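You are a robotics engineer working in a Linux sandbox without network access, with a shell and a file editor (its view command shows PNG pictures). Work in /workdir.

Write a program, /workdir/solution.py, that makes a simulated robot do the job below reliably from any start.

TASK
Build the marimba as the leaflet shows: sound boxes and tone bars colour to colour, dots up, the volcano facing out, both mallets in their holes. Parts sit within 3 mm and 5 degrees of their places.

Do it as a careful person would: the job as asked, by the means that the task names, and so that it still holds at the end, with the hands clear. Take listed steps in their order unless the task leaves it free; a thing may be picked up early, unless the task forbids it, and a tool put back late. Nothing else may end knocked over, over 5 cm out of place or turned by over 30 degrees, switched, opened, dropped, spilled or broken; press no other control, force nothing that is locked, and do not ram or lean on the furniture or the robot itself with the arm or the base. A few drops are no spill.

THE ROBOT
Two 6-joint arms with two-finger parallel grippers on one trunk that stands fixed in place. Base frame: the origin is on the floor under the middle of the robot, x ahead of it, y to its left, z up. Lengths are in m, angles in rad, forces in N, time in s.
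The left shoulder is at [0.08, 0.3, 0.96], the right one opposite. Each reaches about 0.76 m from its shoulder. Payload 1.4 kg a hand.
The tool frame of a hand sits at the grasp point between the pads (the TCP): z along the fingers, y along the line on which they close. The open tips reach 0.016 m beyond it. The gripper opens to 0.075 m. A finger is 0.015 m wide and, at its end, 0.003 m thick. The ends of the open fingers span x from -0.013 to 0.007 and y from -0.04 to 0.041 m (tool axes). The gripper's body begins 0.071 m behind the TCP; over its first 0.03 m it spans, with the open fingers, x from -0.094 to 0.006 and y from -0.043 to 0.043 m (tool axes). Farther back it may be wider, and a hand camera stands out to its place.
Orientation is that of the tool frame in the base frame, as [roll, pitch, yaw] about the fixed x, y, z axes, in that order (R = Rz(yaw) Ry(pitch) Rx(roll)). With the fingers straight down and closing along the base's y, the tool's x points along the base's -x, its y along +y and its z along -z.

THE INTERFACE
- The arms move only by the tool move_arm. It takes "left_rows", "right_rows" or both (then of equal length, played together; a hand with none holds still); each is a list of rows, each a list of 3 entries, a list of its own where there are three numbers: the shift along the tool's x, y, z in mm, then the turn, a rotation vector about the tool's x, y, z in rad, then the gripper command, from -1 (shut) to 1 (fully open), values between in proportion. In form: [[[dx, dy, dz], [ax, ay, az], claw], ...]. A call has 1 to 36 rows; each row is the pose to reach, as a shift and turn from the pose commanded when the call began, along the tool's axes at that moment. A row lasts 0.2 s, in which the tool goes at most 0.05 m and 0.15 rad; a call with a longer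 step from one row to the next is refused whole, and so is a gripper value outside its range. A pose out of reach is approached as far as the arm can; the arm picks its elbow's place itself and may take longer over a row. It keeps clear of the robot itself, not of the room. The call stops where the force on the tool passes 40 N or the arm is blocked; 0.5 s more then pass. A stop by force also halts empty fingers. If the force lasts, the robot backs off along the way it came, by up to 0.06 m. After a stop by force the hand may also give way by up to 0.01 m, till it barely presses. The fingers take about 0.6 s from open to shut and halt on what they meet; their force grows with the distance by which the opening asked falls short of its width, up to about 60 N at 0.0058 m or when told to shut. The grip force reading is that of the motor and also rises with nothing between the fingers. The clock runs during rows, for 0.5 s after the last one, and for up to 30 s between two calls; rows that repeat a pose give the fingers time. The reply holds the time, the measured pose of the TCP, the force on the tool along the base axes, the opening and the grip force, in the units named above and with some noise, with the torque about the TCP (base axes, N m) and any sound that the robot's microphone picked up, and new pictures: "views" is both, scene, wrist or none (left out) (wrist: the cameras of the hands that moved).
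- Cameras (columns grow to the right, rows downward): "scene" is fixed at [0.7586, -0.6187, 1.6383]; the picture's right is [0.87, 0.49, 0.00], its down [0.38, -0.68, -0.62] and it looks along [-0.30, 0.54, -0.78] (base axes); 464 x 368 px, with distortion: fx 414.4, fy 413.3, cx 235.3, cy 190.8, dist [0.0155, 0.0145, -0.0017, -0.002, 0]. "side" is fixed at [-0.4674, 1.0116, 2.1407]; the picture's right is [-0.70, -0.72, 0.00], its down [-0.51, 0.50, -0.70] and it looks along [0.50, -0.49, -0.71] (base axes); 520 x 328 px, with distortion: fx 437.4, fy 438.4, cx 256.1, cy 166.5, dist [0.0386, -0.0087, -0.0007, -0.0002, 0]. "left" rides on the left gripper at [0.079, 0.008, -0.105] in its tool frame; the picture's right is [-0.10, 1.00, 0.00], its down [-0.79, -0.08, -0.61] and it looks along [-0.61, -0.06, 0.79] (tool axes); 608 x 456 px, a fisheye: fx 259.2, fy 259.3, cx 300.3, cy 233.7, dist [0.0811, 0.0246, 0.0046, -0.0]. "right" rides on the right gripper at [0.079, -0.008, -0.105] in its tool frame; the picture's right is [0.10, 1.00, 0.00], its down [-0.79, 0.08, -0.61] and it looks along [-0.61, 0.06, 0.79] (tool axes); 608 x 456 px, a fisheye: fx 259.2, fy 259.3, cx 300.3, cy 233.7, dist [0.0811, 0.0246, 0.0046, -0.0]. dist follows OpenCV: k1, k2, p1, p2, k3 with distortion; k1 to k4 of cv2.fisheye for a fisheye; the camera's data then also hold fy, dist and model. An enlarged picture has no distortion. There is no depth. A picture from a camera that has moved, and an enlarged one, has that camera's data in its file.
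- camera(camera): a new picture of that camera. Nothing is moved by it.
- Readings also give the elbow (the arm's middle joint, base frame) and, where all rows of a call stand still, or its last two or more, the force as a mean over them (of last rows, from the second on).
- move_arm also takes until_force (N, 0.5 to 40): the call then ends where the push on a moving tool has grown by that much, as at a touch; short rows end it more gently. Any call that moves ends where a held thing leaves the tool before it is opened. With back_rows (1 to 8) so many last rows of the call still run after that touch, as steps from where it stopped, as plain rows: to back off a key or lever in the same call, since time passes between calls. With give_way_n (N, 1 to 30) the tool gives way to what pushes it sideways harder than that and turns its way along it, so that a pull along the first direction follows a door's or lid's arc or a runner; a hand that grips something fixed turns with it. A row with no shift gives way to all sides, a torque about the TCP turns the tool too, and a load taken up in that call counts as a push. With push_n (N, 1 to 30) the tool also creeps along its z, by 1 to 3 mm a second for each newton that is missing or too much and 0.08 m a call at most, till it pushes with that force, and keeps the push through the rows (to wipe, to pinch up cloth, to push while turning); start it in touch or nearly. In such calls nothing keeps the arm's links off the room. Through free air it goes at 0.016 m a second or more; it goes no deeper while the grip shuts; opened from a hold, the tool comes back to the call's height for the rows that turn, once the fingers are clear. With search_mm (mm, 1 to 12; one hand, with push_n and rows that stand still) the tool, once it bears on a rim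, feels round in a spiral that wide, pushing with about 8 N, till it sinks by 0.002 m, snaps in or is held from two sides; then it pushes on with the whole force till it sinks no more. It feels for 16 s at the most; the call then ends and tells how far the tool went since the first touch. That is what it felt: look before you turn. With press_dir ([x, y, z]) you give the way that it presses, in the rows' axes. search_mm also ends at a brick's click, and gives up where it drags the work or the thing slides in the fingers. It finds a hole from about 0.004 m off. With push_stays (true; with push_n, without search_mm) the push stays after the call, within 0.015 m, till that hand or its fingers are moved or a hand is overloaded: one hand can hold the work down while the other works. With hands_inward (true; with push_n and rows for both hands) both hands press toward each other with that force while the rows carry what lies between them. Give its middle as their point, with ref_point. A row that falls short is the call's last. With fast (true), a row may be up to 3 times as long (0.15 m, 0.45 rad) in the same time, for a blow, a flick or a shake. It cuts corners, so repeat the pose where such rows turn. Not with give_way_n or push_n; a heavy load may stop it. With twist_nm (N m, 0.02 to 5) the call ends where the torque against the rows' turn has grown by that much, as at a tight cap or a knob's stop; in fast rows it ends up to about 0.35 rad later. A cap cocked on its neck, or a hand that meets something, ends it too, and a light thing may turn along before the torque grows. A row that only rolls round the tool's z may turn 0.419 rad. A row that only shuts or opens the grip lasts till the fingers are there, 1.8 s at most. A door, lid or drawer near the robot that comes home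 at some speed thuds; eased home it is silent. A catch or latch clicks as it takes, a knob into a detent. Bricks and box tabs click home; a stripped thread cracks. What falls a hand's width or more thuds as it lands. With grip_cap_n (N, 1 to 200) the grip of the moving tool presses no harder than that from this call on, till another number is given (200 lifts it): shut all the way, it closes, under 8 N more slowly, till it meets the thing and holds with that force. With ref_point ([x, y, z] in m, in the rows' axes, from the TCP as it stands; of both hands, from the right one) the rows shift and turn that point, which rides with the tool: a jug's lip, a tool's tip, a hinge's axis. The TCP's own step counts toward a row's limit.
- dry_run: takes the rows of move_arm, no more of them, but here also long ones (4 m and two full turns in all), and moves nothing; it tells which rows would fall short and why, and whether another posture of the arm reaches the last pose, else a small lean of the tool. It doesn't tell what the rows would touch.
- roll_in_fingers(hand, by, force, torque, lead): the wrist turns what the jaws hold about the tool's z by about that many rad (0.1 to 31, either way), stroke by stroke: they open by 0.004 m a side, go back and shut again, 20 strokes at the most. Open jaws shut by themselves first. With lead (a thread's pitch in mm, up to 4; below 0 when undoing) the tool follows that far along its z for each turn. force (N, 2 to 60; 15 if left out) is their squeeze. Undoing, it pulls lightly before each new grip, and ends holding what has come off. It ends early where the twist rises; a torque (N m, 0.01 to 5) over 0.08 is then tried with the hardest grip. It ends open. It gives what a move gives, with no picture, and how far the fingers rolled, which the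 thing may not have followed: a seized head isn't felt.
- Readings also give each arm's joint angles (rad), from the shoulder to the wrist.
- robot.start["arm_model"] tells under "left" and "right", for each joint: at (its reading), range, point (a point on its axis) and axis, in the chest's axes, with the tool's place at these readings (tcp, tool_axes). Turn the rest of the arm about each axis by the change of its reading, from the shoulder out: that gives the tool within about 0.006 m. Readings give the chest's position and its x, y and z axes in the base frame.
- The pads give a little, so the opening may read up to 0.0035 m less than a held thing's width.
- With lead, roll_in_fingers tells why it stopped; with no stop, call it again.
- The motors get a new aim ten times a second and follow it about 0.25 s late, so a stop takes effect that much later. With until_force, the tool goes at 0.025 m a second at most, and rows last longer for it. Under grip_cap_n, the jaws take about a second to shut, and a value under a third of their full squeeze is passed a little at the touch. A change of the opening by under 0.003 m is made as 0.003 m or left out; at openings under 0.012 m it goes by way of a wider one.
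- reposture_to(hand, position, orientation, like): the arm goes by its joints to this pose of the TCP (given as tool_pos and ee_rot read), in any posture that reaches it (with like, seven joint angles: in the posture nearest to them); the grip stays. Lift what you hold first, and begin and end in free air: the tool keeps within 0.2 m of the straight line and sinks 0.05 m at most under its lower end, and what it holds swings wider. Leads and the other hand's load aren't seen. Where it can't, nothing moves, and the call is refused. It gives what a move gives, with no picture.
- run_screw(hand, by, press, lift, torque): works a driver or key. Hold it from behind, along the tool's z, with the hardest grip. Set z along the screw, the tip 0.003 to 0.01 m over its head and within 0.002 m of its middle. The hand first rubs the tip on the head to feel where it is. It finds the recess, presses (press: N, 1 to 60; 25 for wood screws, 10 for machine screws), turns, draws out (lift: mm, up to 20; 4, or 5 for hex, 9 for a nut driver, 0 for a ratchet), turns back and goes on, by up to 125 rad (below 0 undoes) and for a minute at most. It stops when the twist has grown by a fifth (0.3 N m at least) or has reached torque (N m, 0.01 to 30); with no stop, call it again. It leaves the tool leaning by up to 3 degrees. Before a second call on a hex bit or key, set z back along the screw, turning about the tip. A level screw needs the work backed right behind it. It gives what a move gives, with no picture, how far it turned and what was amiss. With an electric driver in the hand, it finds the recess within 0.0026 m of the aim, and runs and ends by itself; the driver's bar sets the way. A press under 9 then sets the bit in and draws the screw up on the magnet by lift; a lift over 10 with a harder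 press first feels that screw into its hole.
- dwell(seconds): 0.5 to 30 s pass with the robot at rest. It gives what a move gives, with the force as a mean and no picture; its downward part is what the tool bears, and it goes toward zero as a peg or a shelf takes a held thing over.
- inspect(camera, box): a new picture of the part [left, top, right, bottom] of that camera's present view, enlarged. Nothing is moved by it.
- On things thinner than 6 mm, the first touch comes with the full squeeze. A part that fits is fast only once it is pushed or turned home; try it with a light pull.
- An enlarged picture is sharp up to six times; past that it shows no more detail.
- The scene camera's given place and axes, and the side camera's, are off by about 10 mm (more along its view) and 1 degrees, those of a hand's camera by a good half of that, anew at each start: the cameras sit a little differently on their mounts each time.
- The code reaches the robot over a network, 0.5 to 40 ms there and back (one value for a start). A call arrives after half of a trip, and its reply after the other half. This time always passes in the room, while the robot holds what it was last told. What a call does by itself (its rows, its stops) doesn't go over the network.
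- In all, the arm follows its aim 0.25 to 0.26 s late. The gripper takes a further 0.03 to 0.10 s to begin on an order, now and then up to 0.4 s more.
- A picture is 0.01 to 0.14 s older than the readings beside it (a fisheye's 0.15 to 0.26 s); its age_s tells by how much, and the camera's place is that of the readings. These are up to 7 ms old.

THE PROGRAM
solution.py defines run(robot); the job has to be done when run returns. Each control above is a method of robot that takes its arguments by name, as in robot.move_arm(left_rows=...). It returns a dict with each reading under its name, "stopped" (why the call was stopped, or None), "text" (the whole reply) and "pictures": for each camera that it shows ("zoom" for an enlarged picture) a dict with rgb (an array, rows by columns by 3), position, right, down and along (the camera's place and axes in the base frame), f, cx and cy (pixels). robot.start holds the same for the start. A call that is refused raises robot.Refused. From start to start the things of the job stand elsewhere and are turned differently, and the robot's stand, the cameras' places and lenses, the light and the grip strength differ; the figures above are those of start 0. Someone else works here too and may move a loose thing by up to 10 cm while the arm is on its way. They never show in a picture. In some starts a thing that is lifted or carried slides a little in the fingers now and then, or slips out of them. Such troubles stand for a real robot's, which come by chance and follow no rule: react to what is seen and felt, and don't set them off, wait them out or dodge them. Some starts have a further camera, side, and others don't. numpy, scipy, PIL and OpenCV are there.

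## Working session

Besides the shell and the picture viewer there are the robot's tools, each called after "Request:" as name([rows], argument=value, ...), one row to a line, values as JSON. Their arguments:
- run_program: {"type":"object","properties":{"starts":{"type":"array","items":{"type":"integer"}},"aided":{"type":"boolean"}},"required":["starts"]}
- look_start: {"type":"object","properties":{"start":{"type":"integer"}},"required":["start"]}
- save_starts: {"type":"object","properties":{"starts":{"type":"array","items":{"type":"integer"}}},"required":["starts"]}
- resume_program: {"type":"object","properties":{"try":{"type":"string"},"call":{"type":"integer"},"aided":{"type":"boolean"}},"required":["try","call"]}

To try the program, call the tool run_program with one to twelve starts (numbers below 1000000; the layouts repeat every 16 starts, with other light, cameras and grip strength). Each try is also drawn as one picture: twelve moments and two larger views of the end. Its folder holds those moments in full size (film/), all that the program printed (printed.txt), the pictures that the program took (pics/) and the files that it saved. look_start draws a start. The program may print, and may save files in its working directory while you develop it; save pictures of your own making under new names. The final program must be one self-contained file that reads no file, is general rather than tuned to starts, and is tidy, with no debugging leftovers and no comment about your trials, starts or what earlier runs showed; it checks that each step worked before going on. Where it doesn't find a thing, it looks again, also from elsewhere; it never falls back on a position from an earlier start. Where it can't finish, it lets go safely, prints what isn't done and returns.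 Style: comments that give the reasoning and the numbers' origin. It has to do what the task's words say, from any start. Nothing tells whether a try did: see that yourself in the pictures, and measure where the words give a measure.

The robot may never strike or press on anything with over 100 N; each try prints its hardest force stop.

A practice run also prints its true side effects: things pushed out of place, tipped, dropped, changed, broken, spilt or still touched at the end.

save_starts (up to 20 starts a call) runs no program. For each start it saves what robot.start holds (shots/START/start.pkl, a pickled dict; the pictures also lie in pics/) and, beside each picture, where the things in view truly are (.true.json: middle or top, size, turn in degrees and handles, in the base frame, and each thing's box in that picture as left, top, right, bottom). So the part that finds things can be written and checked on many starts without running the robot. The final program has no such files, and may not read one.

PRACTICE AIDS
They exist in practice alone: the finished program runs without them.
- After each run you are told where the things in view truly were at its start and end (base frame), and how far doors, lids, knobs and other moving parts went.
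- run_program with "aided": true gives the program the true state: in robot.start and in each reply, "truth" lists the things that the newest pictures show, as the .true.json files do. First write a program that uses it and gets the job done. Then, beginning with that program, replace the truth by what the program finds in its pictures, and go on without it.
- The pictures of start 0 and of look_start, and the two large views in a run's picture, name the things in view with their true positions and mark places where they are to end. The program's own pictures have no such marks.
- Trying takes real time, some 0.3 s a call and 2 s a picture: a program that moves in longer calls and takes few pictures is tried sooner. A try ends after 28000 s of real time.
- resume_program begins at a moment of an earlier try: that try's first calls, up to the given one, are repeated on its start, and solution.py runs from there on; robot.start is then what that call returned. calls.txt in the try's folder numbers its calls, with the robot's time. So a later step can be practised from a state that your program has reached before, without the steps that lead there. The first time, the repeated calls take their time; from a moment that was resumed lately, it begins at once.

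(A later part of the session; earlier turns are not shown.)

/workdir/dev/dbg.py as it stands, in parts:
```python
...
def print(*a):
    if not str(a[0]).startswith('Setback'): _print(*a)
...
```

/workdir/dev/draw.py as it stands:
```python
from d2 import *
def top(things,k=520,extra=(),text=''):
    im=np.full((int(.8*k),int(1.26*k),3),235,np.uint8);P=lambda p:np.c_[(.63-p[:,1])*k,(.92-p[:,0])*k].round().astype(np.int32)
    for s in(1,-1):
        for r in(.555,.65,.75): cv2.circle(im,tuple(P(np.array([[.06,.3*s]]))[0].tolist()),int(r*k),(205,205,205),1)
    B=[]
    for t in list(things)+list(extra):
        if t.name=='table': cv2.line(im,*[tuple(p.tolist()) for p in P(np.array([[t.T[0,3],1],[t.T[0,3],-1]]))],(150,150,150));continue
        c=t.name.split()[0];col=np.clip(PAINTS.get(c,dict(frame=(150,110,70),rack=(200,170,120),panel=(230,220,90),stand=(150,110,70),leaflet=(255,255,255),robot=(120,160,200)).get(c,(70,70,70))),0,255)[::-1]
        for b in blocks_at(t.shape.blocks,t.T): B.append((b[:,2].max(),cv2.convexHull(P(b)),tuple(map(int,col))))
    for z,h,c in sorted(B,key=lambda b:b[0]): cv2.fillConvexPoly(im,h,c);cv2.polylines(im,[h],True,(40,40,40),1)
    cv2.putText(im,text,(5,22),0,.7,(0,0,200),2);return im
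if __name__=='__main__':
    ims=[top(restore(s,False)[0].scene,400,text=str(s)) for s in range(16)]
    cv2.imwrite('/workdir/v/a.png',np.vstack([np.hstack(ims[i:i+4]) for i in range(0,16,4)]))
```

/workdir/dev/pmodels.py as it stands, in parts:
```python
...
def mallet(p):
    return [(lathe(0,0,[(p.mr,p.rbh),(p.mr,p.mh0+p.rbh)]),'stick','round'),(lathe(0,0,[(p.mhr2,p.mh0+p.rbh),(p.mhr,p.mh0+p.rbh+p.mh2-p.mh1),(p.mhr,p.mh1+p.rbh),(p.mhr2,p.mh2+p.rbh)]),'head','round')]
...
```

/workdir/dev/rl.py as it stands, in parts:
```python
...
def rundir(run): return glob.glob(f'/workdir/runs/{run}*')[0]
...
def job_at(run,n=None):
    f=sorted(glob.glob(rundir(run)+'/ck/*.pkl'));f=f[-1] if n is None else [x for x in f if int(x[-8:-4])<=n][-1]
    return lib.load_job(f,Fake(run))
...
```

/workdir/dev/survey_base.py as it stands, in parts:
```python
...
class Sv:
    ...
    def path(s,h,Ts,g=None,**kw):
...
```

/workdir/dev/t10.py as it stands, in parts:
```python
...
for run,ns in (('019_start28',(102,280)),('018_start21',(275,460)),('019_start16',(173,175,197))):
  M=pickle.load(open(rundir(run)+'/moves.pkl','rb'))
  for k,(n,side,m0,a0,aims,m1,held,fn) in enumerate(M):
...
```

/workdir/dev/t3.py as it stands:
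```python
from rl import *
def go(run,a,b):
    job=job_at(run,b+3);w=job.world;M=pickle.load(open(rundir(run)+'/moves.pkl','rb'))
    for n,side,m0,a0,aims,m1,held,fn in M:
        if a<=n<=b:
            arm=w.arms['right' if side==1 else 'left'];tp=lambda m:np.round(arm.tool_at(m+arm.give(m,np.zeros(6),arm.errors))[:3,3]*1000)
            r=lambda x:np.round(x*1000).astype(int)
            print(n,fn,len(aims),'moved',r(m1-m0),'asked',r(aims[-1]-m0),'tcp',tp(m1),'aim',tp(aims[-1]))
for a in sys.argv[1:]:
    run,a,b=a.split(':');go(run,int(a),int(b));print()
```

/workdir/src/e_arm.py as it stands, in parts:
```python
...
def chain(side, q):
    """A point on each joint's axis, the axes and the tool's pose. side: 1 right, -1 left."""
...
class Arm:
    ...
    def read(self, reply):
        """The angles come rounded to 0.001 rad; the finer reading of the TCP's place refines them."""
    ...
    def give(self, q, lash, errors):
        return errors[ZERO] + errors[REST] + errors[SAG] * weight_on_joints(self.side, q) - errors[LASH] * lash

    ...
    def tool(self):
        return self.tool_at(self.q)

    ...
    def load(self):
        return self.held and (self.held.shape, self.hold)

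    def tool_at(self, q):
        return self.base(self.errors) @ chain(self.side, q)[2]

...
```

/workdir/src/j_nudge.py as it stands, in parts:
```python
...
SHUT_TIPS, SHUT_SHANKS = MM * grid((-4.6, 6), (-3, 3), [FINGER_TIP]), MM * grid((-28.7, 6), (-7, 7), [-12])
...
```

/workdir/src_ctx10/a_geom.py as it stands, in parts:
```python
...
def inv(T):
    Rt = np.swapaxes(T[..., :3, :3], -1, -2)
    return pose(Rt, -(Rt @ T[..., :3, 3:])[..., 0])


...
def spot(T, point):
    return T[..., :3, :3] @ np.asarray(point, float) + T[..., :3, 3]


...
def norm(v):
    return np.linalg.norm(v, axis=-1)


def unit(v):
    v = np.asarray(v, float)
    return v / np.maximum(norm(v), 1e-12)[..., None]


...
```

View /workdir/v/s.png

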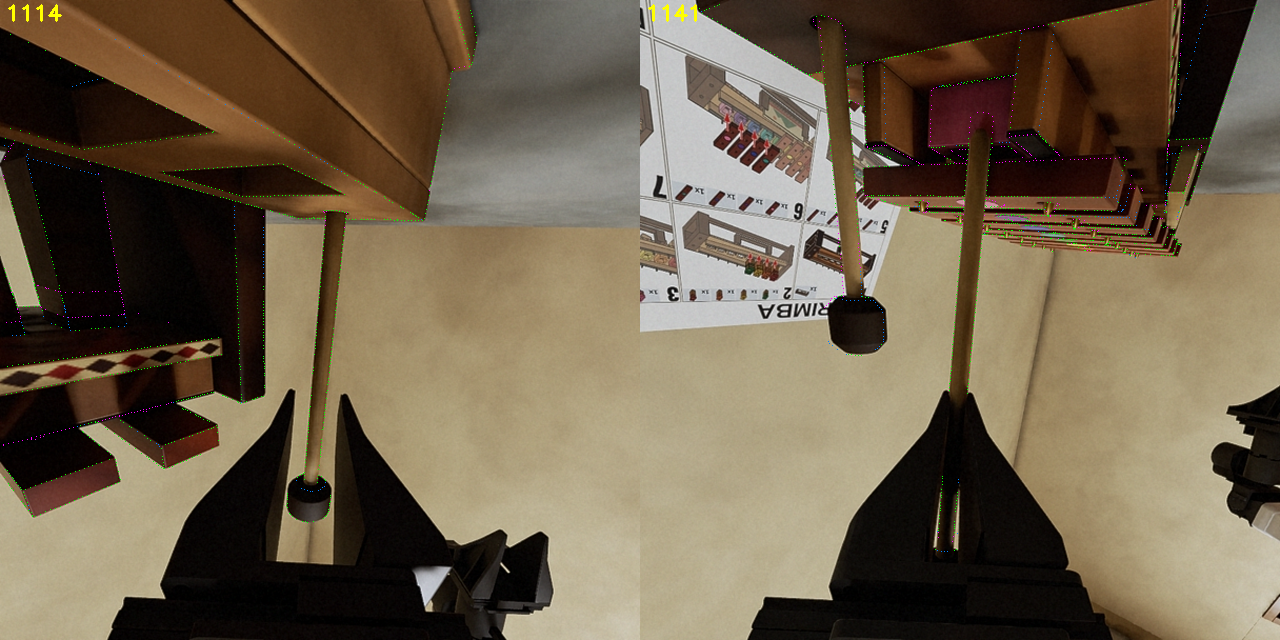

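```bash
cd /workdir; python - <<'E'
import glob,re
for f in sorted(glob.glob('runs/01[5-9]*/log.txt')+glob.glob('runs/020*/log.txt')):
    L=open(f).read().splitlines();o=[]
    for i,l in enumerate(L):
        m=re.search(r'reached (\w+) mallet.* q \[(.*)\]',l)
        if m:
            q=list(map(float,m[2].split(',')));nx=next((x for x in L[i+1:] if 'DO' in x or 'SETBACK' in x),'')
            o.append(f'{sum(q[1:4]):.1f}/{q[4]:.1f}'+('!' if 'SETBACK' in nx else ''))
    if o: print(f[5:16],*o,end=' | ')
E
echo; for s in 32 33 35 36 44 45 46 47; do grep -h "DO | drag\|DO | push\|nudged" runs/020_start$s/log.txt | sed 's/\[\([0-9]*\) t[0-9]* r[0-9]*\]/\1/; s/DO | //; s/nudged .* went/ went/' | tr -s ' ' | awk -v s=$s '/went/{print prev,"->",$0;prev="";next}{if(prev)print prev;prev=s" "$0}' | sed 's/-> [0-9]* went//; s/deg//g; s/planned/P/; s/\.[0-9]*//g' ; done | cut -c1-90 | paste - - | column -t -s$'\t'
```

```text
018_start19 3.3/2.2 | 018_start20 2.5/1.6 | 018_start23 2.6/1.1 3.5/1.5 | 018_start24 1.9/1.1 3.1/1.2 | 018_start25 3.0/1.1 3.3/1.2 | 018_start26 3.1/0.5 2.0/2.2 | 019_start18 3.1/1.1 3.7/0.8 | 019_start27 2.5/1.6 3.7/2.5 3.0/1.3 | 019_start28 2.5/1.8 | 020_start32 2.7/2.1 | 020_start36 2.5/1.6 3.5/1.0 3.1/1.5 | 020_start44 2.5/1.8 2.9/0.8 2.2/2.0 3.2/1.2 | 020_start46 3.1/0.9 2.8/2.6 3.1/1.9 | 020_start47 3.5/1.4 1.8/1.9! | bash: column: command not found
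```

```bash
cd /workdir; for s in 32 33 35 36 44 45 46 47; do grep -h "DO | drag\|DO | push\|nudged" runs/020_start$s/log.txt | sed 's/\[\([0-9]*\) t[0-9]* r[0-9]*\]/\1/; s/DO | //; s/nudged .* went/ went/' | tr -s ' ' | awk -v s=$s '/went/{print prev,"->",$0;prev="";next}{if(prev)print prev;prev=s" "$0}' | sed 's/-> [0-9]* went//; s/deg//g; s/planned/P/; s/\.[0-9]*//g; s/\[ /[/g; s/ *-\?[0-9]* *\]/]/g' ; done | cut -c1-90
```

```text
32 202 drag orangeB L(1,68)  [12 28] 21 P [0 54] 2
32 224 drag orangeB L(1,52)  [-0 34] 21 P [-2 40] -6
32 245 drag orangeB L(1,106)  [-1 7] 2 P [-6 79] -17
32 272 drag orangeB L(-2,128)  [-1 20] 5 P [-9 94] -23
32 290 drag orangeB L(-1,26)  [0 3] -2 P [-3 17] -7
32 309 drag orangeB L(-1,52)  [-0 5] 0 P [-8 33] -13
32 330 drag orangeB L(-1,38)  [0 -3] -1 P [-5 24] -10
32 349 push orangeB L(4,26)  [3 18] -12 P [4 19] -10
32 366 drag orangeB L(-35,79)  [-34 60] -4 P [-31 59] -8
32 522 push purpleB R(-5,26)  [-18 36] 5 P [-0 25] -6
32 589 push frame L(-97,43)
32 623 push frame L(-97,43)  [0 0] 0 P [-96 39] 3
32 640 push frame L(-97,43)  [-11 4] 3 P [-96 39] 3
32 663 push frame L(-64,-22)  [-4 -0] 1 P [-55 -25] 5
32 692 push* tealB L(5,86)  [1 87] 19 P [-3 78] 26
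32 714 push* tealB L(-26,2)  [-30 -9] 10 P [-25 -0] 3
32 732 push* tealB L(-7,68)  [-2 74] -54 P [-8 66] 5
32 753 push* tealB L(-17,19)  [-11 33] -22 P [-18 17] 3
32 770 push* tealB L(-24,-9)  [-11 -19] 15 P [-20 -9] 10
32 850 push frame L(3,-68)  [9 -59] 2 P [13 -63] 3
32 876 drag stand L(-16,35)  [-0 0] -0 P [-12 26] -5
32 895 drag stand L(-16,35)  [-0 1] -0 P [-12 26] -5
32 913 push stand L(-23,-64)  [-2 -32] 11 P [-17 -65] 6
32 934 push frame L(21,-47)  [8 -37] -3 P [12 -48] -2
32 954 push stand L(-13,-85)  [2 -46] 9 P [-5 -84] 8
32 976 drag panel L(-28,62)  [-1 1] -0 P [-22 49] 0
32 997 drag panel L(-21,47)  [-0 1] -0 P [-16 37] -0
32 1017 drag panel L(-21,47)  [-2 5] 0 P [-17 37] -0
32 1038 drag panel L(-22,47)  [-20 48] 2 P [-17 38] 0
32 1058 drag stand L(-28,26)  [-1 2] 0 P [-22 19] -5
32 1077 push stand L(38,35)
32 1091 drag stand L(-28,26)
32 1095 push stand L(28,26)  [21 10] 19 P [15 23] 15
32 1113 push stand L(-25,-46)  [-2 -31] 19 P [-8 -37] 22
33 188 drag greenB L(3,106)  [4 75] 2 P [2 84] -3
35 329 drag purpleB L(2,128)  [2 124] 2 P [6 101] -9
35 355 drag blueB R(19,-48)  [19 -47] -1 P [15 -37] 0
35 376 drag blueB R(-2,-128)  [-0 -109] -11 P [-1 -103] 0
35 458 drag purpleB R(1,86)  [0 -1] 2 P [2 68] -4
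35 481 push purpleB L(20,48)  [10 49] 12 P [9 47] 15
35 503 drag purpleB L(10,24)  [13 20] 0 P [8 19] -0
36 230 push* greenB L(-68,108)  [-33 70] -98 P [-50 97] -45
36 258 push* greenB L(-47,-22)  [-26 -19] 49 P [-37 -21] 20
36 280 push* greenB L(-2,26)  [3 27] -15 P [-1 25] -1
36 519 drag purpleB R(2,-106)  [0 -103] -2 P [1 -85] 0
36 542 drag purpleB R(15,-35)  [15 -32] -2 P [12 -27] -0
36 642 push stand L(45,27)  [24 14] 7 P [26 18] 26
36 662 push stand L(54,42)  [28 22] 33 P [32 28] 34
36 721 drag stand L(-38,-1)  [-1 0] 0 P [-24 4] -10
36 740 push stand L(-38,-0)  [-0 0] 1 P [-31 9] -12
36 755 drag stand L(-38,-1)  [-3 0] -0 P [-25 4] -10
36 771 push stand L(-38,-0)  [-20 1] -5 P [-32 8] -12
36 789 push stand L(-28,-62)  [-21 -47] -23 P [-20 -37] -33
44 215 push* orangeB L(-22,104)  [4 56] -67 P [-9 87] -36
44 239 push* orangeB L(-29,43)  [-34 48] -1 P [-33 39] 5
44 258 push* orangeB L(27,26)  [18 14] 29 P [13 19] 17
45 261 drag pinkB R(0,-68)  [12 -42] 1 P [0 -54] -0
45 284 drag pinkB R(-14,-35)  [-8 -13] -0 P [-6 -24] -14
45 304 drag pinkB R(1,-128)  [1 -3] 8 P [0 -102] 0
45 322 drag blueB L(-1,106)  [4 89] 11 P [-0 85] -0
45 347 drag pinkB R(0,-38)  [-8 -14] -1 P [3 -27] -12
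45 366 drag pinkB R(1,-128)  [-0 -45] -0 P [0 -102] 1
45 384 drag pinkB R(-18,-18)  [-6 -5] -0 P [-10 -11] -13
45 402 drag pinkB R(0,-68)  [1 -48] -1 P [0 -54] 0
45 479 drag blueB L(-1,86)  [3 51] 7 P [-1 68] 0
45 503 push rack R(-38,-0)  [-21 0] 4 P [-34 -1] 3
45 577 push frame R(52,0)  [0 0] 0 P [51 -0] -0
46 202 push rack R(26,-0)  [40 2] -1 P [24 -0] -2
46 406 drag pinkB L(1,86)  [1 15] -0 P [0 68] 1
46 428 push frame R(100,36)  [93 40] 12 P [95 40] 3
46 664 push rack L(-38,0)  [-19 0] 1 P [-36 -0] 0
46 857 push* pinkb L(-18,127)  [-9 134] -4 P [-17 126] -0
46 885 push* pinkb L(-20,84)  [4 84] -17 P [-9 84] -9
46 908 push* pinkb L(-79,34)  [-80 40] -6 P [-79 33] 3
47 189 push rack L(52,0)  [31 -1] -8 P [27 -2] -6
47 363 drag blueB R(33,-19)  [17 -10] 5 P [21 -15] 12
47 449 drag tealB L(13,-50)  [13 -50] 1 P [9 -40] 6
47 470 drag tealB R(-11,-85)  [-0 -3] -2 P [-11 -67] -4
47 495 drag tealB R(-11,-85)  [-0 -3] -1 P [-12 -67] -6
47 517 drag tealB R(-7,-52)  [-6 -51] -1 P [-5 -41] -2
47 582 push stand L(23,-12)  [7 -3] -3 P [22 -12] 0
47 599 push stand L(14,-8)  [5 -5] 6 P [9 -3] 7
47 1012 push pinkb L(68,1)  [46 0] -26 P [39 0] -29
```

```bash
cd /workdir; export OMP_NUM_THREADS=1; cat > dev/u5.py <<'E'
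"nudges of a run: RUN:n ... ; replans from checkpoint to show the geometry, and prints haul log"
from rl import *
import re
for arg in sys.argv[1:]:
    run,n=arg.split(':');n=int(n);L=open(rundir(run)+'/log.txt').read().splitlines();i=next(k for k,l in enumerate(L) if l.startswith(f'[{n} ') and 'DO' in l)
    print('==',arg,L[i].split('DO')[1]);hs=[]
    for l in L[i+1:]:
        if 'haul' in l: hs.append((int(l[1:].split()[0]),[float(x) for x in re.findall(r'-?\d+\.\d*',l.split('haul')[1])]))
        if 'DO' in l or 'nudged' in l: break
    job=job_at(run,n);w=job.world;M=pickle.load(open(rundir(run)+'/moves.pkl','rb'));name=L[i].split()[-2].replace('B',' box') if 'B' in L[i].split()[-2] else L[i].split()[-2]
    t=w[name]
    m=[x for x in M if x[0]<hs[0][0]][-1];arm=w.arms['right' if m[1]==1 else 'left'];tool=arm.tool_at(m[5]+arm.give(m[5],np.zeros(6),arm.errors));tip=spot(tool,SHUT_TIPS.mean(0))
    print('tip',(tip*1000).round(),'in part',(spot(inv(t.T),tip)*1000).round(),'z',tool[:3,2],'y',tool[:3,1],'q',m[5],'part z',t.T[:3,2],'x',t.T[:3,0])
    print(' '.join(f'{h[0]:.0f},{h[1]:.0f},{h[2]:.0f}({np.hypot(h[3],h[4]):.0f}N)' for _,h in hs))
E
python dev/u5.py 020_start32:{589,623,640,663,850,934} 020_start45:577 020_start46:428
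```

```text
== 020_start32:589  | push frame L(-97,43)
tip [652. 117. 876.] in part [  4.  91. 136.] z [ 0.69 -0.22 -0.69] y [0.68 0.52 0.51] q [ 0.34  0.93  1.05  0.39  1.59 -0.77] part z [0. 0. 1.] x [-0.01 -1.    0.  ]
8,-6,5(6N) 1,-2,0(5N) -4,2,-4(4N) -7,3,-11(5N) 3,-0,-0(6N) -5,2,-7(6N) 4,-2,-6(7N) 5,-6,-2(6N) 5,-4,0(5N) 3,-4,1(4N)
== 020_start32:623  | push frame L(-97,43)
tip [651. 120. 876.] in part [  1.  90. 136.] z [ 0.66  0.11 -0.74] y [-0.73  0.32 -0.6 ] q [0.3  0.93 1.02 0.56 1.87 1.47] part z [0. 0. 1.] x [-0.01 -1.    0.  ]
3,1,8(6N)
== 020_start32:640  | push frame L(-97,43)
tip [657. 116. 875.] in part [  6.  96. 135.] z [ 0.47 -0.47 -0.75] y [ 0.79 -0.16  0.59] q [ 0.26  0.99  0.93  0.62  1.22 -1.52] part z [0. 0. 1.] x [-0.01 -1.    0.  ]
5,-6,3(6N) -2,-0,-2(5N) -4,5,-8(5N) -6,6,-11(6N) -9,-2,-13(7N) -9,3,-20(8N)
== 020_start32:663  | push frame L(-64,-22)
tip [645. 225. 873.] in part [-94. 100. 133.] z [ 0.49  0.25 -0.84] y [-0.83 -0.18 -0.53] q [0.15 0.91 1.02 0.78 1.89 1.89] part z [0. 0. 1.] x [ 0.04 -1.    0.  ]
2,1,4(6N) -1,-3,-3(6N) 5,3,-3(6N) -5,-1,-5(5N) -5,-0,-13(6N) 5,5,-3(6N) 4,4,-2(6N)
== 020_start32:850  | push frame L(3,-68)
tip [462. 366. 815.] in part [-243.  -72.   75.] z [ 0.07 -0.58 -0.81] y [ 0.65  0.64 -0.41] q [-0.32  0.92  1.16  1.24  0.94 -1.05] part z [0. 0. 1.] x [ 0.05 -1.    0.  ]
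4,3,0(6N) 4,-11,-0(6N) -1,-10,-4(7N) -2,16,-5(8N) -1,3,-5(6N) -0,-10,-6(6N) 0,-13,-5(7N) -0,-6,-6(9N) -0,-4,-6(10N) -0,-4,-6(11N) -0,0,-6(11N)
== 020_start32:934  | push frame L(21,-47)
tip [540. 302. 812.] in part [-236.    3.   72.] z [ 0.24 -0.32 -0.92] y [ 0.11  0.95 -0.3 ] q [-0.11  0.97  1.03  0.96  1.21 -0.14] part z [0. 0. 1.] x [ 0.08 -1.    0.  ]
1,1,-2(6N) 0,-9,-4(6N) -4,-13,-5(7N) -6,-13,-6(9N) -5,-6,-7(10N) -5,-4,-7(11N)
== 020_start45:577  | push frame R(52,0)
tip [491.  22. 812.] in part [  -1. -122.   72.] z [ 0.21  0.15 -0.96] y [0.93 0.26 0.25] q [0.54 0.86 1.27 0.74 1.53 1.85] part z [0. 0. 1.] x [ 0.01 -1.    0.  ]
-34,-0,-21(6N)
== 020_start46:428  | push frame R(100,36)
tip [353. -65. 812.] in part [  82. -111.   72.] z [ 0.21  0.15 -0.97] y [0.92 0.3  0.25] q [0.52 0.37 2.1  0.47 1.53 1.78] part z [0. 0. 1.] x [-0.01 -1.    0.  ]
-4,-4,-9(6N) 8,2,-8(5N) 21,6,-8(7N) -23,4,-9(10N) -10,8,-8(7N) 4,8,-7(6N) -4,-5,-6(8N) 9,-0,-6(7N) -5,-2,-6(8N) 8,3,-6(7N) 5,2,-6(8N) 4,2,-6(9N) -14,-5,-6(10N)
```

```bash
cd /workdir; export OMP_NUM_THREADS=1; python dev/u5.py 020_start32:{245,309} 020_start35:{458,329} 020_start45:{304,366,402} 020_start46:406 020_start47:{470,495,517} | sed 's/ part z.*//; s/(.N)//g; s/  */ /g'; cat dev/draw6.py | head -30
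```

```text
== 020_start32:245 | drag orangeB L(1,106)
tip [432. 290. 776.] in part [16. -1. 24.] z [-0. -0.58 -0.82] y [-0.96 -0.23 0.17] q [-0.32 0.86 1.66 0.89 0.97 1.48]
-1,-3,2 4,-11,19
== 020_start32:309 | drag orangeB L(-1,52)
tip [407. 326. 777.] in part [18. -4. 45.] z [ 0.02 -0.31 -0.95] y [ 0.98 0.17 -0.04] q [-0.1 0.59 1.84 0.78 1.24 -1.49]
2,-2,2 0,-2,4 -1,-2,2 0,-2,1 0,-2,1
== 020_start35:458 | drag purpleB R(1,86)
tip [385. 229. 772.] in part [-17. -0. 27.] z [ 0.66 0.49 -0.57] y [-0.26 0.86 0.43] q [ 1.07 0.99 1.45 -0.23 1.9 0.81]
5,-3,1 1,-3,1 -2,-0,1 -2,-0,2 -3,7,8 -6,11,11
== 020_start35:329 | drag purpleB L(2,128)
tip [384. 100. 771.] in part [-16. 0. 31.] z [ 0.22 -0.14 -0.97] y [ 0.87 -0.43 0.26] q [ 0.68 0.49 2.08 0.32 1.62 -1.39]
1,-1,0 1,-2,0 1,1,0 1,-1,0 1,0,0 -0,1,0 0,-1,0 -0,1,-0 0,-0,0 -0,0,0
== 020_start45:304 | drag pinkB R(1,-128)
tip [ 496. -145. 771.] in part [-17. 2. -3.] z [ 0.17 0.69 -0.71] y [-0.96 0.27 0.04] q [ 0.14 0.74 1.74 0.29 0.84 -0.98]
-2,3,0 1,-1,-1 10,12,16
== 020_start45:366 | drag pinkB R(1,-128)
tip [ 489. -165. 770.] in part [-16. 2. -2.] z [ 0.14 0.37 -0.92] y [ 0.99 -0. 0.15] q [0.06 0.75 1.75 0.45 1.18 1.65]
-0,-0,0 -0,-0,0 0,2,-0 -1,1,-0 -1,-1,0 12,4,12
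== 020_start45:402 | drag pinkB R(0,-68)
tip [ 482. -221. 770.] in part [-15. -3. 1.] z [ 0.06 -0.31 -0.95] y [ 0.96 0.28 -0.03] q [0.2 0.8 1.47 0.86 1.87 1.51]
0,1,-0 0,-3,-0 0,2,-1 -0,-2,-1 -1,-0,-1 -0,-1,-1
== 020_start46:406 | drag pinkB L(1,86)
tip [365. 19. 770.] in part [15. -0. 2.] z [ 0.54 -0.08 -0.84] y [0.84 0.14 0.53] q [ 0.97 0.61 1.99 0.11 2. -0.55]
0,-5,0 1,1,-0 2,-3,1 1,-4,4 0,2,4 -0,-2,4 0,2,4
== 020_start47:470 | drag tealB R(-11,-85)
tip [377. -26. 773.] in part [-18. -2. 39.] z [ 0.83 -0.05 -0.56] y [-0.21 0.9 -0.39] q [ 1.04 0.56 2.22 -0.31 2.4 0.34]
2,8,2 2,5,1 2,1,1 2,0,1 2,2,2 2,-2,4 2,-2,4
== 020_start47:495 | drag tealB R(-11,-85)
tip [375. -29. 773.] in part [-17. 0. 40.] z [ 0.82 -0.06 -0.57] y [-0.21 0.89 -0.4 ] q [ 1.04 0.55 2.23 -0.3 2.4 0.34]
2,6,1 2,6,1 2,1,1 1,-0,1 2,4,2 2,-3,4 3,-2,4
== 020_start47:517 | drag tealB R(-7,-52)
tip [365. -52. 769.] in part [-14. 4. 18.] z [ 0.19 0.16 -0.97] y [-0.8 -0.54 -0.25] q [ 0.83 0.45 2.13 0.21 1.6 -1.35]
1,0,-0 1,1,-0 0,-0,-0 0,0,-0 0,0,-0
"draw6.py S:i ...: states of kinsim histories"
from draw import *
ims=[]
for a in sys.argv[1:]:
    s,i=map(int,a.split(':'));H=pickle.load(open(f'/tmp/hist{s}.pkl','rb'));w=restore(s,False)[0]
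    for n,t in H[i].items(): w[n].T=t
    ims.append(top(w.scene,420,text=f'{s}:{i}'))
while len(ims)%3: ims.append(ims[0]*0)
cv2.imwrite('/workdir/v/a0.png',np.vstack([np.hstack(ims[i:i+3]) for i in range(0,len(ims),3)]))
```

```bash
cd /workdir; export OMP_NUM_THREADS=1; cat > dev/u6.py <<'E'
from rl import *
import re
rows=[]
for d in sorted(glob.glob('/workdir/runs/01[89]*')+glob.glob('/workdir/runs/02*')):
    run=os.path.basename(d)
    if not os.path.exists(d+'/log.txt'): continue
    L=open(d+'/log.txt').read().splitlines();M=pickle.load(open(d+'/moves.pkl','rb'))
    for i,l in enumerate(L):
        m=re.search(r'DO \| drag (\w+[Bb]) ([LR])\((-?\d+),(-?\d+)',l)
        if not m: continue
        seg=list(itertools.takewhile(lambda x:'DO' not in x,L[i+1:]));hs=[int(x[1:].split()[0]) for x in seg if 'haul' in x];nd=[x for x in seg if 'nudged' in x]
        if not hs or not nd: continue
        v=[float(x) for x in re.findall(r'-?\d+\.\d*',nd[0].split('went')[1])];mv=np.array([int(m[3]),int(m[4]),0])
        x=[x for x in M if x[0]<hs[0]][-1];T=chain(x[1],x[5])[2];up=-T[2,:3]
        rows.append((T[2,2],f'{run[2:3]}_{run[9:]}:{hs[0]} {m[1][-1]} zz {T[2,2]:.2f} down(x,y) {up[0]:.2f} {up[1]:.2f} ahead {T[:3,2]@unit(mv):.1f} ratio {np.array(v[:3])@unit(mv)/norm(mv):.2f}'))
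for r in sorted(rows): print(r[1])
E
python dev/u6.py
```

```text
8_19:394 B zz -1.00 down(x,y) -0.01 0.00 ahead -0.0 ratio 0.95
9_30:313 B zz -1.00 down(x,y) 0.00 -0.01 ahead -0.0 ratio 0.36
8_23:366 B zz -1.00 down(x,y) -0.01 0.03 ahead -0.0 ratio 1.00
8_21:429 B zz -1.00 down(x,y) 0.01 0.05 ahead -0.0 ratio 0.83
0_45:489 B zz -0.98 down(x,y) -0.04 -0.22 ahead -0.1 ratio 0.59
8_19:481 B zz -0.97 down(x,y) 0.00 -0.25 ahead 0.2 ratio 0.60
8_19:457 B zz -0.97 down(x,y) -0.00 -0.25 ahead 0.1 ratio 0.88
8_19:497 B zz -0.97 down(x,y) 0.00 -0.25 ahead 0.2 ratio 0.78
0_35:338 B zz -0.97 down(x,y) 0.00 -0.25 ahead -0.1 ratio 0.98
0_36:550 B zz -0.96 down(x,y) 0.24 -0.13 ahead 0.3 ratio 0.95
8_23:338 B zz -0.96 down(x,y) 0.20 -0.18 ahead 0.2 ratio 0.79
0_35:365 B zz -0.96 down(x,y) 0.04 0.27 ahead -0.1 ratio 0.99
8_19:331 B zz -0.96 down(x,y) 0.03 0.27 ahead -0.1 ratio 0.75
0_45:271 B zz -0.96 down(x,y) -0.05 0.27 ahead -0.1 ratio 0.63
9_29:273 B zz -0.96 down(x,y) -0.06 0.27 ahead -0.1 ratio 0.68
0_45:392 B zz -0.96 down(x,y) 0.01 -0.28 ahead -0.2 ratio 0.32
8_24:236 B zz -0.96 down(x,y) 0.04 -0.28 ahead -0.1 ratio 0.38
9_30:743 B zz -0.96 down(x,y) 0.19 -0.21 ahead 0.3 ratio 0.87
0_45:410 B zz -0.96 down(x,y) 0.29 0.01 ahead 0.3 ratio 0.71
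0_35:385 B zz -0.96 down(x,y) 0.28 -0.10 ahead 0.2 ratio 0.85
0_47:372 B zz -0.96 down(x,y) -0.27 -0.11 ahead -0.2 ratio 0.53
8_19:351 B zz -0.96 down(x,y) 0.28 -0.10 ahead 0.2 ratio 0.51
8_21:282 B zz -0.95 down(x,y) 0.24 0.18 ahead -0.1 ratio 0.48
9_17:210 B zz -0.95 down(x,y) -0.31 0.02 ahead -0.3 ratio 0.59
9_17:230 B zz -0.95 down(x,y) -0.32 0.01 ahead -0.3 ratio 0.58
0_32:318 B zz -0.94 down(x,y) 0.32 0.09 ahead -0.3 ratio 0.11
0_32:299 B zz -0.94 down(x,y) 0.33 0.08 ahead -0.3 ratio 0.14
0_47:526 B zz -0.94 down(x,y) 0.05 0.34 ahead -0.3 ratio 0.99
0_45:331 B zz -0.93 down(x,y) -0.02 -0.36 ahead 0.1 ratio 0.84
0_32:233 B zz -0.93 down(x,y) -0.35 -0.11 ahead 0.3 ratio 0.66
0_45:356 B zz -0.92 down(x,y) 0.31 -0.25 ahead 0.2 ratio 0.38
0_36:527 B zz -0.92 down(x,y) 0.15 -0.37 ahead -0.0 ratio 0.98
0_45:373 B zz -0.91 down(x,y) -0.39 -0.16 ahead -0.4 ratio 0.36
8_24:606 b zz -0.90 down(x,y) -0.31 0.31 ahead -0.4 ratio 0.47
8_21:164 B zz -0.89 down(x,y) -0.28 -0.37 ahead -0.2 ratio 0.49
8_25:502 B zz -0.88 down(x,y) -0.16 -0.44 ahead -0.1 ratio 0.51
9_30:565 B zz -0.87 down(x,y) 0.13 0.49 ahead -0.1 ratio 0.97
0_47:458 B zz -0.86 down(x,y) 0.34 -0.38 ahead 0.4 ratio 1.01
0_46:414 B zz -0.83 down(x,y) 0.16 -0.54 ahead -0.1 ratio 0.17
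9_29:309 B zz -0.83 down(x,y) -0.42 -0.38 ahead -0.4 ratio -0.60
0_35:513 B zz -0.82 down(x,y) -0.57 0.05 ahead -0.5 ratio 0.93
0_32:254 B zz -0.79 down(x,y) -0.57 -0.21 ahead -0.6 ratio 0.07
0_32:280 B zz -0.79 down(x,y) -0.57 -0.22 ahead -0.6 ratio 0.16
0_45:294 B zz -0.79 down(x,y) 0.57 -0.22 ahead 0.3 ratio 0.42
8_21:182 B zz -0.79 down(x,y) -0.22 -0.57 ahead -0.3 ratio 0.28
0_33:196 B zz -0.77 down(x,y) -0.64 0.07 ahead -0.6 ratio 0.71
9_17:191 B zz -0.77 down(x,y) -0.64 0.06 ahead -0.6 ratio 0.44
8_26:161 B zz -0.75 down(x,y) 0.48 -0.46 ahead -0.2 ratio 0.10
0_32:211 B zz -0.72 down(x,y) 0.49 -0.49 ahead -0.2 ratio 0.42
0_32:339 B zz -0.72 down(x,y) -0.08 -0.69 ahead 0.6 ratio -0.09
8_22:273 B zz -0.71 down(x,y) 0.65 0.27 ahead 0.7 ratio 0.01
0_32:375 B zz -0.70 down(x,y) -0.08 0.71 ahead -0.7 ratio 0.80
0_45:313 B zz -0.69 down(x,y) 0.72 -0.04 ahead -0.7 ratio 0.03
0_35:468 B zz -0.56 down(x,y) 0.69 -0.45 ahead 0.5 ratio -0.02
8_20:461 B zz -0.55 down(x,y) 0.70 -0.46 ahead -0.6 ratio -0.00
8_20:425 B zz -0.55 down(x,y) 0.82 0.17 ahead -0.8 ratio 0.32
8_20:476 B zz -0.54 down(x,y) 0.83 0.17 ahead -0.6 ratio 0.00
0_47:503 B zz -0.53 down(x,y) 0.77 0.35 ahead -0.1 ratio 0.04
8_20:444 B zz -0.53 down(x,y) 0.77 0.36 ahead -0.8 ratio 0.00
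8_20:384 B zz -0.53 down(x,y) 0.83 0.16 ahead -0.8 ratio 0.62
0_47:481 B zz -0.53 down(x,y) 0.78 0.34 ahead -0.1 ratio 0.04
```

```bash
cd /workdir; for s in 36 44 46; do echo == $s; grep " final " runs/020_start$s/log.txt | sed 's/.*final //; s/ bar/b/; s/ mallet/M/; s/True/T/' | tr '\n' ';'; echo; done; awk -F'[][ ]' '$2>=79 && $2<=90' runs/020_start47/log.txt | cut -c1-170;  awk -F'[][ ]' '$2>=1130' runs/020_start32/log.txt | grep -v "END\|doubt"| cut -c1-170
```

```text
== 36
greenb 0.09 0.63 False;panel 0.81 0.84 T;yellowb 0.5 0.59 T;pinkb 0.59 0.68 T;firstM 0.6 0.92 T;blueb 0.5 0.56 T;tealb 0.39 0.49 T;orangeb 0.39 0.46 T;purpleb 0.48 0.57 T;secondM 0.83 0.88 T;redb 0.54 0.58 T;greenb 0.51 0.56 T;panel 0.84 0.89 T;yellowb 0.43 0.58 T;pinkb 0.61 0.67 T;firstM 0.6 0.92 T;blueb 0.46 0.56 T;tealb 0.37 0.5 T;orangeb 0.44 0.47 T;purpleb 0.49 0.57 T;secondM 0.73 0.83 T;redb 0.5 0.57 T;
== 44
secondM 0.78 0.85 T;panel 0.87 0.88 T;orangeb 0.47 0.49 T;redb 0.61 0.61 T;yellowb 0.44 0.47 T;firstM 0.47 0.85 T;greenb 0.54 0.58 T;tealb 0.47 0.47 T;pinkb 0.71 0.72 T;purpleb 0.62 0.6 T;blueb 0.49 0.5 T;
== 46
blueb 0.56 0.56 T;greenb 0.6 0.59 T;purpleb 0.59 0.62 T;tealb 0.48 0.51 T;secondM 0.67 0.77 False;panel 0.42 0.45 T;firstM 0.81 0.82 T;redb 0.52 0.52 T;yellowb 0.51 0.52 T;pinkb 0.66 0.67 T;orangeb 0.45 0.48 T;
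[80 t144 r373] doubt rack 0.31/146 colour 3.04
[80 t144 r373] look l 3 eye [ 0.3  0.  -0.9  0.3  0.2  0.4] frame 0.82/694 0.1; rack 0.31/146 0.1; redB 0.78/282 0.8; pinkb 0.33/35 0.3 
[80 t144 r373] put red box [0.7 0.4 0.4] 0.5deg
[80 t144 r373] DO | orangeB L1.6
[82 t149 r383] doubt frame 0.51/162 colour 3.20
[82 t149 r383] doubt orange box 0.27/203 colour 1.22
[82 t149 r383] doubt pink bar 0.34/106 colour 2.20
[82 t149 r383] look l 1 eye [-0.6 -1.2 -0.1 -3.5  2.4 -0.5] frame 0.51/162 0.2; orangeB 0.27/203 1.0; pinkb 0.34/106 0.4 
[82 t149 r383] SETBACK from close by the orange box lies otherwise
[82 t149 r383] DO | orangeB L1.6
[84 t151 r389] doubt rack 0.52/150 colour 3.05
[84 t151 r389] doubt pink bar 0.32/103 colour 2.12
[84 t151 r389] look l 1 eye [ 0.3  0.3 -0.6  1.8 -2.1 -0.6] frame 0.57/173 0.1; orangeB 0.85/215 0.3; pinkb 0.32/103 0.4 
[84 t151 r389] SETBACK from close by the orange box lies otherwise
[84 t151 r389] DO | orangeB L3.3
[86 t153 r397] doubt pink bar 0.31/104 colour 2.16
[86 t153 r397] look l 1 eye [ 0.4  0.  -0.2  0.4 -0.9  1. ] frame 0.60/197 0.2; greenB 0.46/35 0.2; orangeB 0.88/186 0.1; pinkb 0.31/104 0.3 
[86 t153 r397] SETBACK from close by the orange box lies otherwise
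[86 t153 r398] DO | orangeB L6.3h
[89 t165 r422] look l 1 eye [-0.4  0.3  0.1 -0.4  2.9 -0.3] frame 0.76/299 0.1; orangeB 0.83/179 0.4; pinkb 0.32/27 0.9 
[1132 t2161 r4420] look l 3 eye [-0.  -0.1  0.3 -0.1 -0.6 -0.4] frame 0.84/911 0.0; stand 0.84/152 2.5; panel 0.26/259 0.7 
[1132 t2161 r4420] nudged stand went [ -2.  -31.2   0. ] 19deg planned [ -8.6 -37.    0. ] 22deg
[1132 t2161 r4420] DO | panel L6.1hh
[1134 t2168 r4426] look l 1 eye [ 0.7  0.1  1.4 -0.4 -3.1  0.7] frame 0.76/63 0.4; panel 0.23/29 0.7 
[1138 t2173 r4432] reached panel miss 1.2 room 5.0 open 20 off(tool) [-0.4  0.4 -0.7] q [-0.29, 1.35, 0.65, 0.38, 0.78, -0.46]
[1139 t2174 r4433] closed 7.0/8.0
[1141 t2176 r4436] look l 1 eye [-0.6 -0.3 -0.5 -1.1  2.2 -1.4] frame 0.78/61 0.7; panel 0.58/27 0.4 
[1141 t2176 r4437] DO H
[1144 t2187 r4452] look l 1 eye [ 0.1  0.1  0.4 -1.8 -2.  -0.2] frame 0.70/252 0.3; panel 0.68/37 0.7 
[1144 t2187 r4452] SETBACK the right hand can't get at the panel
```

```bash
cd /workdir; grep -h "dipped" runs/020*/log.txt | sed 's/.*dipped //' | awk '{print $1}' | sort -n | tr '\n' ' '; echo; grep -h "reached" runs/020*/log.txt | sed 's/.*miss //' | awk '{print $1}' | sort -n | tail -22 | tr '\n' ' '; echo;  awk -F'[][ ]' '$2>=612 && $2<=627 || $2>=740 && $2<=751' runs/020_start47/log.txt | grep -v "END\|doubt"| cut -c1-170; awk -F'[][ ]' '$2>=580 && $2<=594' runs/020_start36/log.txt | grep -v "END\|doubt"| cut -c1-170
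```

```text
-0.8 -0.7 -0.7 -0.6 -0.5 -0.5 -0.3 -0.3 -0.2 -0.1 -0.1 -0.1 0.1 0.1 0.2 0.3 0.3 0.3 0.3 0.3 0.4 0.4 0.6 0.6 0.6 0.7 0.8 1.0 1.0 1.1 1.1 1.1 1.2 1.2 1.5 1.5 1.7 1.8 1.9 1.9 2.2 
1.7 1.9 1.9 2.0 2.0 2.2 2.2 2.2 2.2 2.3 2.4 2.5 2.5 2.6 3.0 3.0 3.2 3.3 3.3 3.5 4.2 6.4 
[616 t996 r2219] look l 3 eye [-0.1  0.   0.   0.   0.2 -0.2] frame 0.66/357 0.1; stand 0.61/191 0.9 
[616 t996 r2219] nudged stand went [ 5.7 -5.4  0. ] 6deg planned [ 9.6 -3.9  0. ] 7deg
[616 t996 r2219] DO | panel L5.4hh
[619 t1007 r2236] look l 1 eye [ 0.3  0.   0.4  0.1 -1.8  0.2] panel 0.87/183 0.9 
[623 t1013 r2240] dipped 0.6 12 12 18
[624 t1014 r2242] stepped [-4.8 -5.2 -0.4]
[626 t1018 r2245] SETBACK the fingers don't get round the panel
[742 t1224 r2614] look r 1 eye [ 0.4  0.3  0.3  2.1 -1.2 -1.2] frame 0.73/60 0.5; orangeb 0.92/136 1.6 
[748 t1232 r2624] reached orange bar miss 6.4 room 4.9 open 42 off(tool) [-4.5  3.6  2.1] q [-0.35, 0.64, 1.96, 0.13, 1.23, -0.62]
[750 t1235 r2628] SETBACK the fingers don't get round the orange bar
[582 t915 r2125] look r 1 eye [ 0.1 -0.8 -0.7 -0.1  2.2 -4.1] frame 0.72/241 0.3; purpleB 0.89/106 0.5 
[584 t917 r2133] look r 1 eye [ 0.   0.2  0.4 -0.1 -1.3  1.3] frame 0.58/235 0.1; purpleB 0.77/117 0.5 
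[585 t919 r2136] reached purple box miss 0.6 room 5.0 open 48 off(tool) [-0.4  0.2  0.1] q [1.33, -0.46, 2.6, 0.55, 1.97, -1.72]
[586 t920 r2138] closed 29.3/30.0
[591 t931 r2160] look r 1 eye [-0.2  0.4 -0.6 -2.1  2.6  3.2] frame 0.47/240 0.3; purpleB 0.74/145 1.0 
[591 t931 r2161] DO p0.6
[593 t940 r2178] look r 1 eye [-0.1  0.4  0.2  2.1 -0.2  0.7] frame 0.37/380 0.1; greenB 0.05/77; tealB 0.12/70; blueB 0.08/89; purpleB 0.76/159 0.3; pinkB 0.18/67; yello
[593 t940 r2178] SETBACK the purple box can't be put in as it lies in the hand
[594 t941 r2182] DO H
```

```bash
cd /workdir; export OMP_NUM_THREADS=1; python dev/t3.py 020_start47:1214:1229 | cut -c1-150; python - <<'E'
import pickle,numpy as np
M=pickle.load(open('/workdir/runs/020_start47/moves.pkl','rb'))
for m in M:
    if m[0] in (1215,1217,1219,1223,1229): print(m[0],m[2].round(2),'->',m[5].round(2),'aim',m[4][-1].round(2))
E
sed -n 1,58p src/c_models.py
```

```text
1214 settle 3 moved [-1  0  0  2 -4  2] asked [  0   0   0   0 -22   0] tcp [ 547. -162. 1048.] aim [ 547. -159. 1048.]
1215 follow 4 moved [  0 198   8 -23   4   3] asked [  0 239   0   0   0   0] tcp [ 556. -160.  957.] aim [ 556. -160.  936.]
1217 follow 15 moved [  22  240  131 -710   28 -120] asked [  51  545  247 -642   39 -141] tcp [ 550. -161.  951.] aim [ 486. -183.  775.]
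1219 grip 2 moved [  0 -16   0   7   1   5] asked [0 0 0 0 0 0] tcp [ 550. -161.  957.] aim [ 550. -161.  951.]
1221 follow 35 moved [0 0 0 0 0 2] asked [  -94  -426   171  1312 -1657 -1452] tcp [ 550. -161.  957.] aim [338. -57. 885.]
1223 follow 2 moved [ 0 -1  0  2  0  1] asked [0 0 0 0 0 0] tcp [ 550. -161.  957.] aim [ 550. -161.  957.]
1225 grip 2 moved [0 0 0 0 0 0] asked [0 0 0 0 0 0] tcp [ 550. -161.  957.] aim [ 550. -161.  957.]
1227 follow 26 moved [ 1 -1  0  2  0  2] asked [ 233 -446  -84 1617 -682  150] tcp [ 550. -160.  957.] aim [340. -44. 866.]
1229 follow 2 moved [0 0 0 0 0 0] asked [0 0 0 0 0 0] tcp [ 550. -160.  957.] aim [ 550. -160.  957.]

1215 [ 0.43  0.08  2.28 -0.9   2.07  0.02] -> [ 0.43  0.28  2.28 -0.92  2.07  0.03] aim [ 0.43  0.32  2.28 -0.9   2.07  0.02]
1217 [ 0.43  0.28  2.28 -0.92  2.07  0.03] -> [ 0.45  0.52  2.41 -1.63  2.1  -0.09] aim [ 0.48  0.83  2.53 -1.56  2.11 -0.11]
1219 [ 0.45  0.52  2.41 -1.63  2.1  -0.09] -> [ 0.45  0.5   2.41 -1.62  2.1  -0.09] aim [ 0.45  0.52  2.41 -1.63  2.1  -0.09]
1223 [ 0.45  0.5   2.41 -1.62  2.1  -0.09] -> [ 0.45  0.5   2.41 -1.62  2.1  -0.09] aim [ 0.45  0.5   2.41 -1.62  2.1  -0.09]
1229 [ 0.45  0.5   2.41 -1.62  2.1  -0.08] -> [ 0.45  0.5   2.41 -1.62  2.1  -0.08] aim [ 0.45  0.5   2.41 -1.62  2.1  -0.08]
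# ======================================================================================
# The kit, the furniture and the robot's own links, in mm, as measured in pictures of them
# ======================================================================================

TABLE_TOP = 0.74
DECK, RAIL, PIN_TOP, SILL = 117.0, 142.5, 161.0, 73.0
FINGER_TIP, MALLET_FOOT = 12.0, 29.0


def slot_x(k):
    """Where note k (0: red) sits along the frame: red at the tall wall, pink at the mallets' block."""
    return (k - 3.5) * 46


def bar_length(k):
    return 190 - 9 * k


def box_length(k):
    return 120 - 7 * k


def rail_y(x):
    """The rails run under the bars' nodes, which lie 0.224 of a bar's length from its ends."""
    return 0.276 * bar_length(x / 46 + 3.5)


def slotted(ends, middles, half_x, half_y, zs):
    """The webs of a plate between a row of slots."""
    xs = [ends[0]] + [x + side * half_x for x in middles for side in (-1, 1)] + [ends[1]]
    return [(cuboid(span, (-half_y, half_y), zs), "wood") for span in zip(xs[::2], xs[1::2])]


def disc(x, y, z, radius, paint):
    return lathe(x, y, [(radius, z), (radius, z + 0.1)], 14), paint, "round"


def frame_shape():
    """x runs from the tall wall to the block; the panel's guides are on the -y side."""
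    wall, deck_z = cuboid((-219, -201), (-84.5, 84.5), (0, RAIL)), (DECK - 9.5, DECK)
    pieces = [(wall, "dark"), (cuboid((-92, 92), (-89.4, -70), (SILL - 7, SILL)), "dark")]
    pieces += [(cuboid((200, 241.5), (-70, 70), zs), "dark") for zs in ((83, DECK), (0, 27.5))]
    pieces += slotted((-201, 200), slot_x(np.arange(8)), 14.7, 18.7, deck_z)
    blocks = [wall, pieces[1][0], cuboid((200, 241.5), (-70, 70), (0, DECK)), cuboid((-201, 200), (-70, 70), deck_z)]
    for s in (-1, 1):
        rail = np.array([(x, s * rail_y(x) + dy, z) for x in (-201, 200) for dy in (-5.3, 5.3) for z in (DECK, RAIL)])
        felt = np.c_[rail[:, :2], np.tile([RAIL, RAIL + 0.05], 4)]
        stretcher = cuboid((-201, 200), (s * 50, s * 66), (8, 24))
        pieces += [(rail, "wood"), (felt, "felt"), (stretcher, "dark"), disc(222, s * 32, DECK, 4.8, "hole"),
                   (cuboid((-201, 200), (s * 18.7, s * 70), deck_z), "wood"),
                   (cuboid((200, 241.5), (s * 52, s * 70), (27.5, 83)), "dark"),
                   (cuboid((s * 81.7, s * 92), (-89.4, -70), (SILL, DECK)), "dark")]
        pieces += [(cuboid((s * 68.3, s * 81.7), ys, (SILL, DECK)), "dark") for ys in ((-89.4, -86), (-76.6, -70))]
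        blocks += [rail, stretcher, cuboid((s * 68, s * 92), (-89.4, -70), (SILL, DECK))]
        for x in slot_x(np.arange(8)):
            y = s * rail_y(x)
            pieces.append((lathe(x, y, [(2.3, RAIL), (2.3, PIN_TOP - 4), (1.2, PIN_TOP - 0.5)], 8), "brass", "round"))
            blocks.append(cuboid((x - 2.5, x + 2.5), (y - 2.5, y + 2.5), (RAIL, PIN_TOP)))
```

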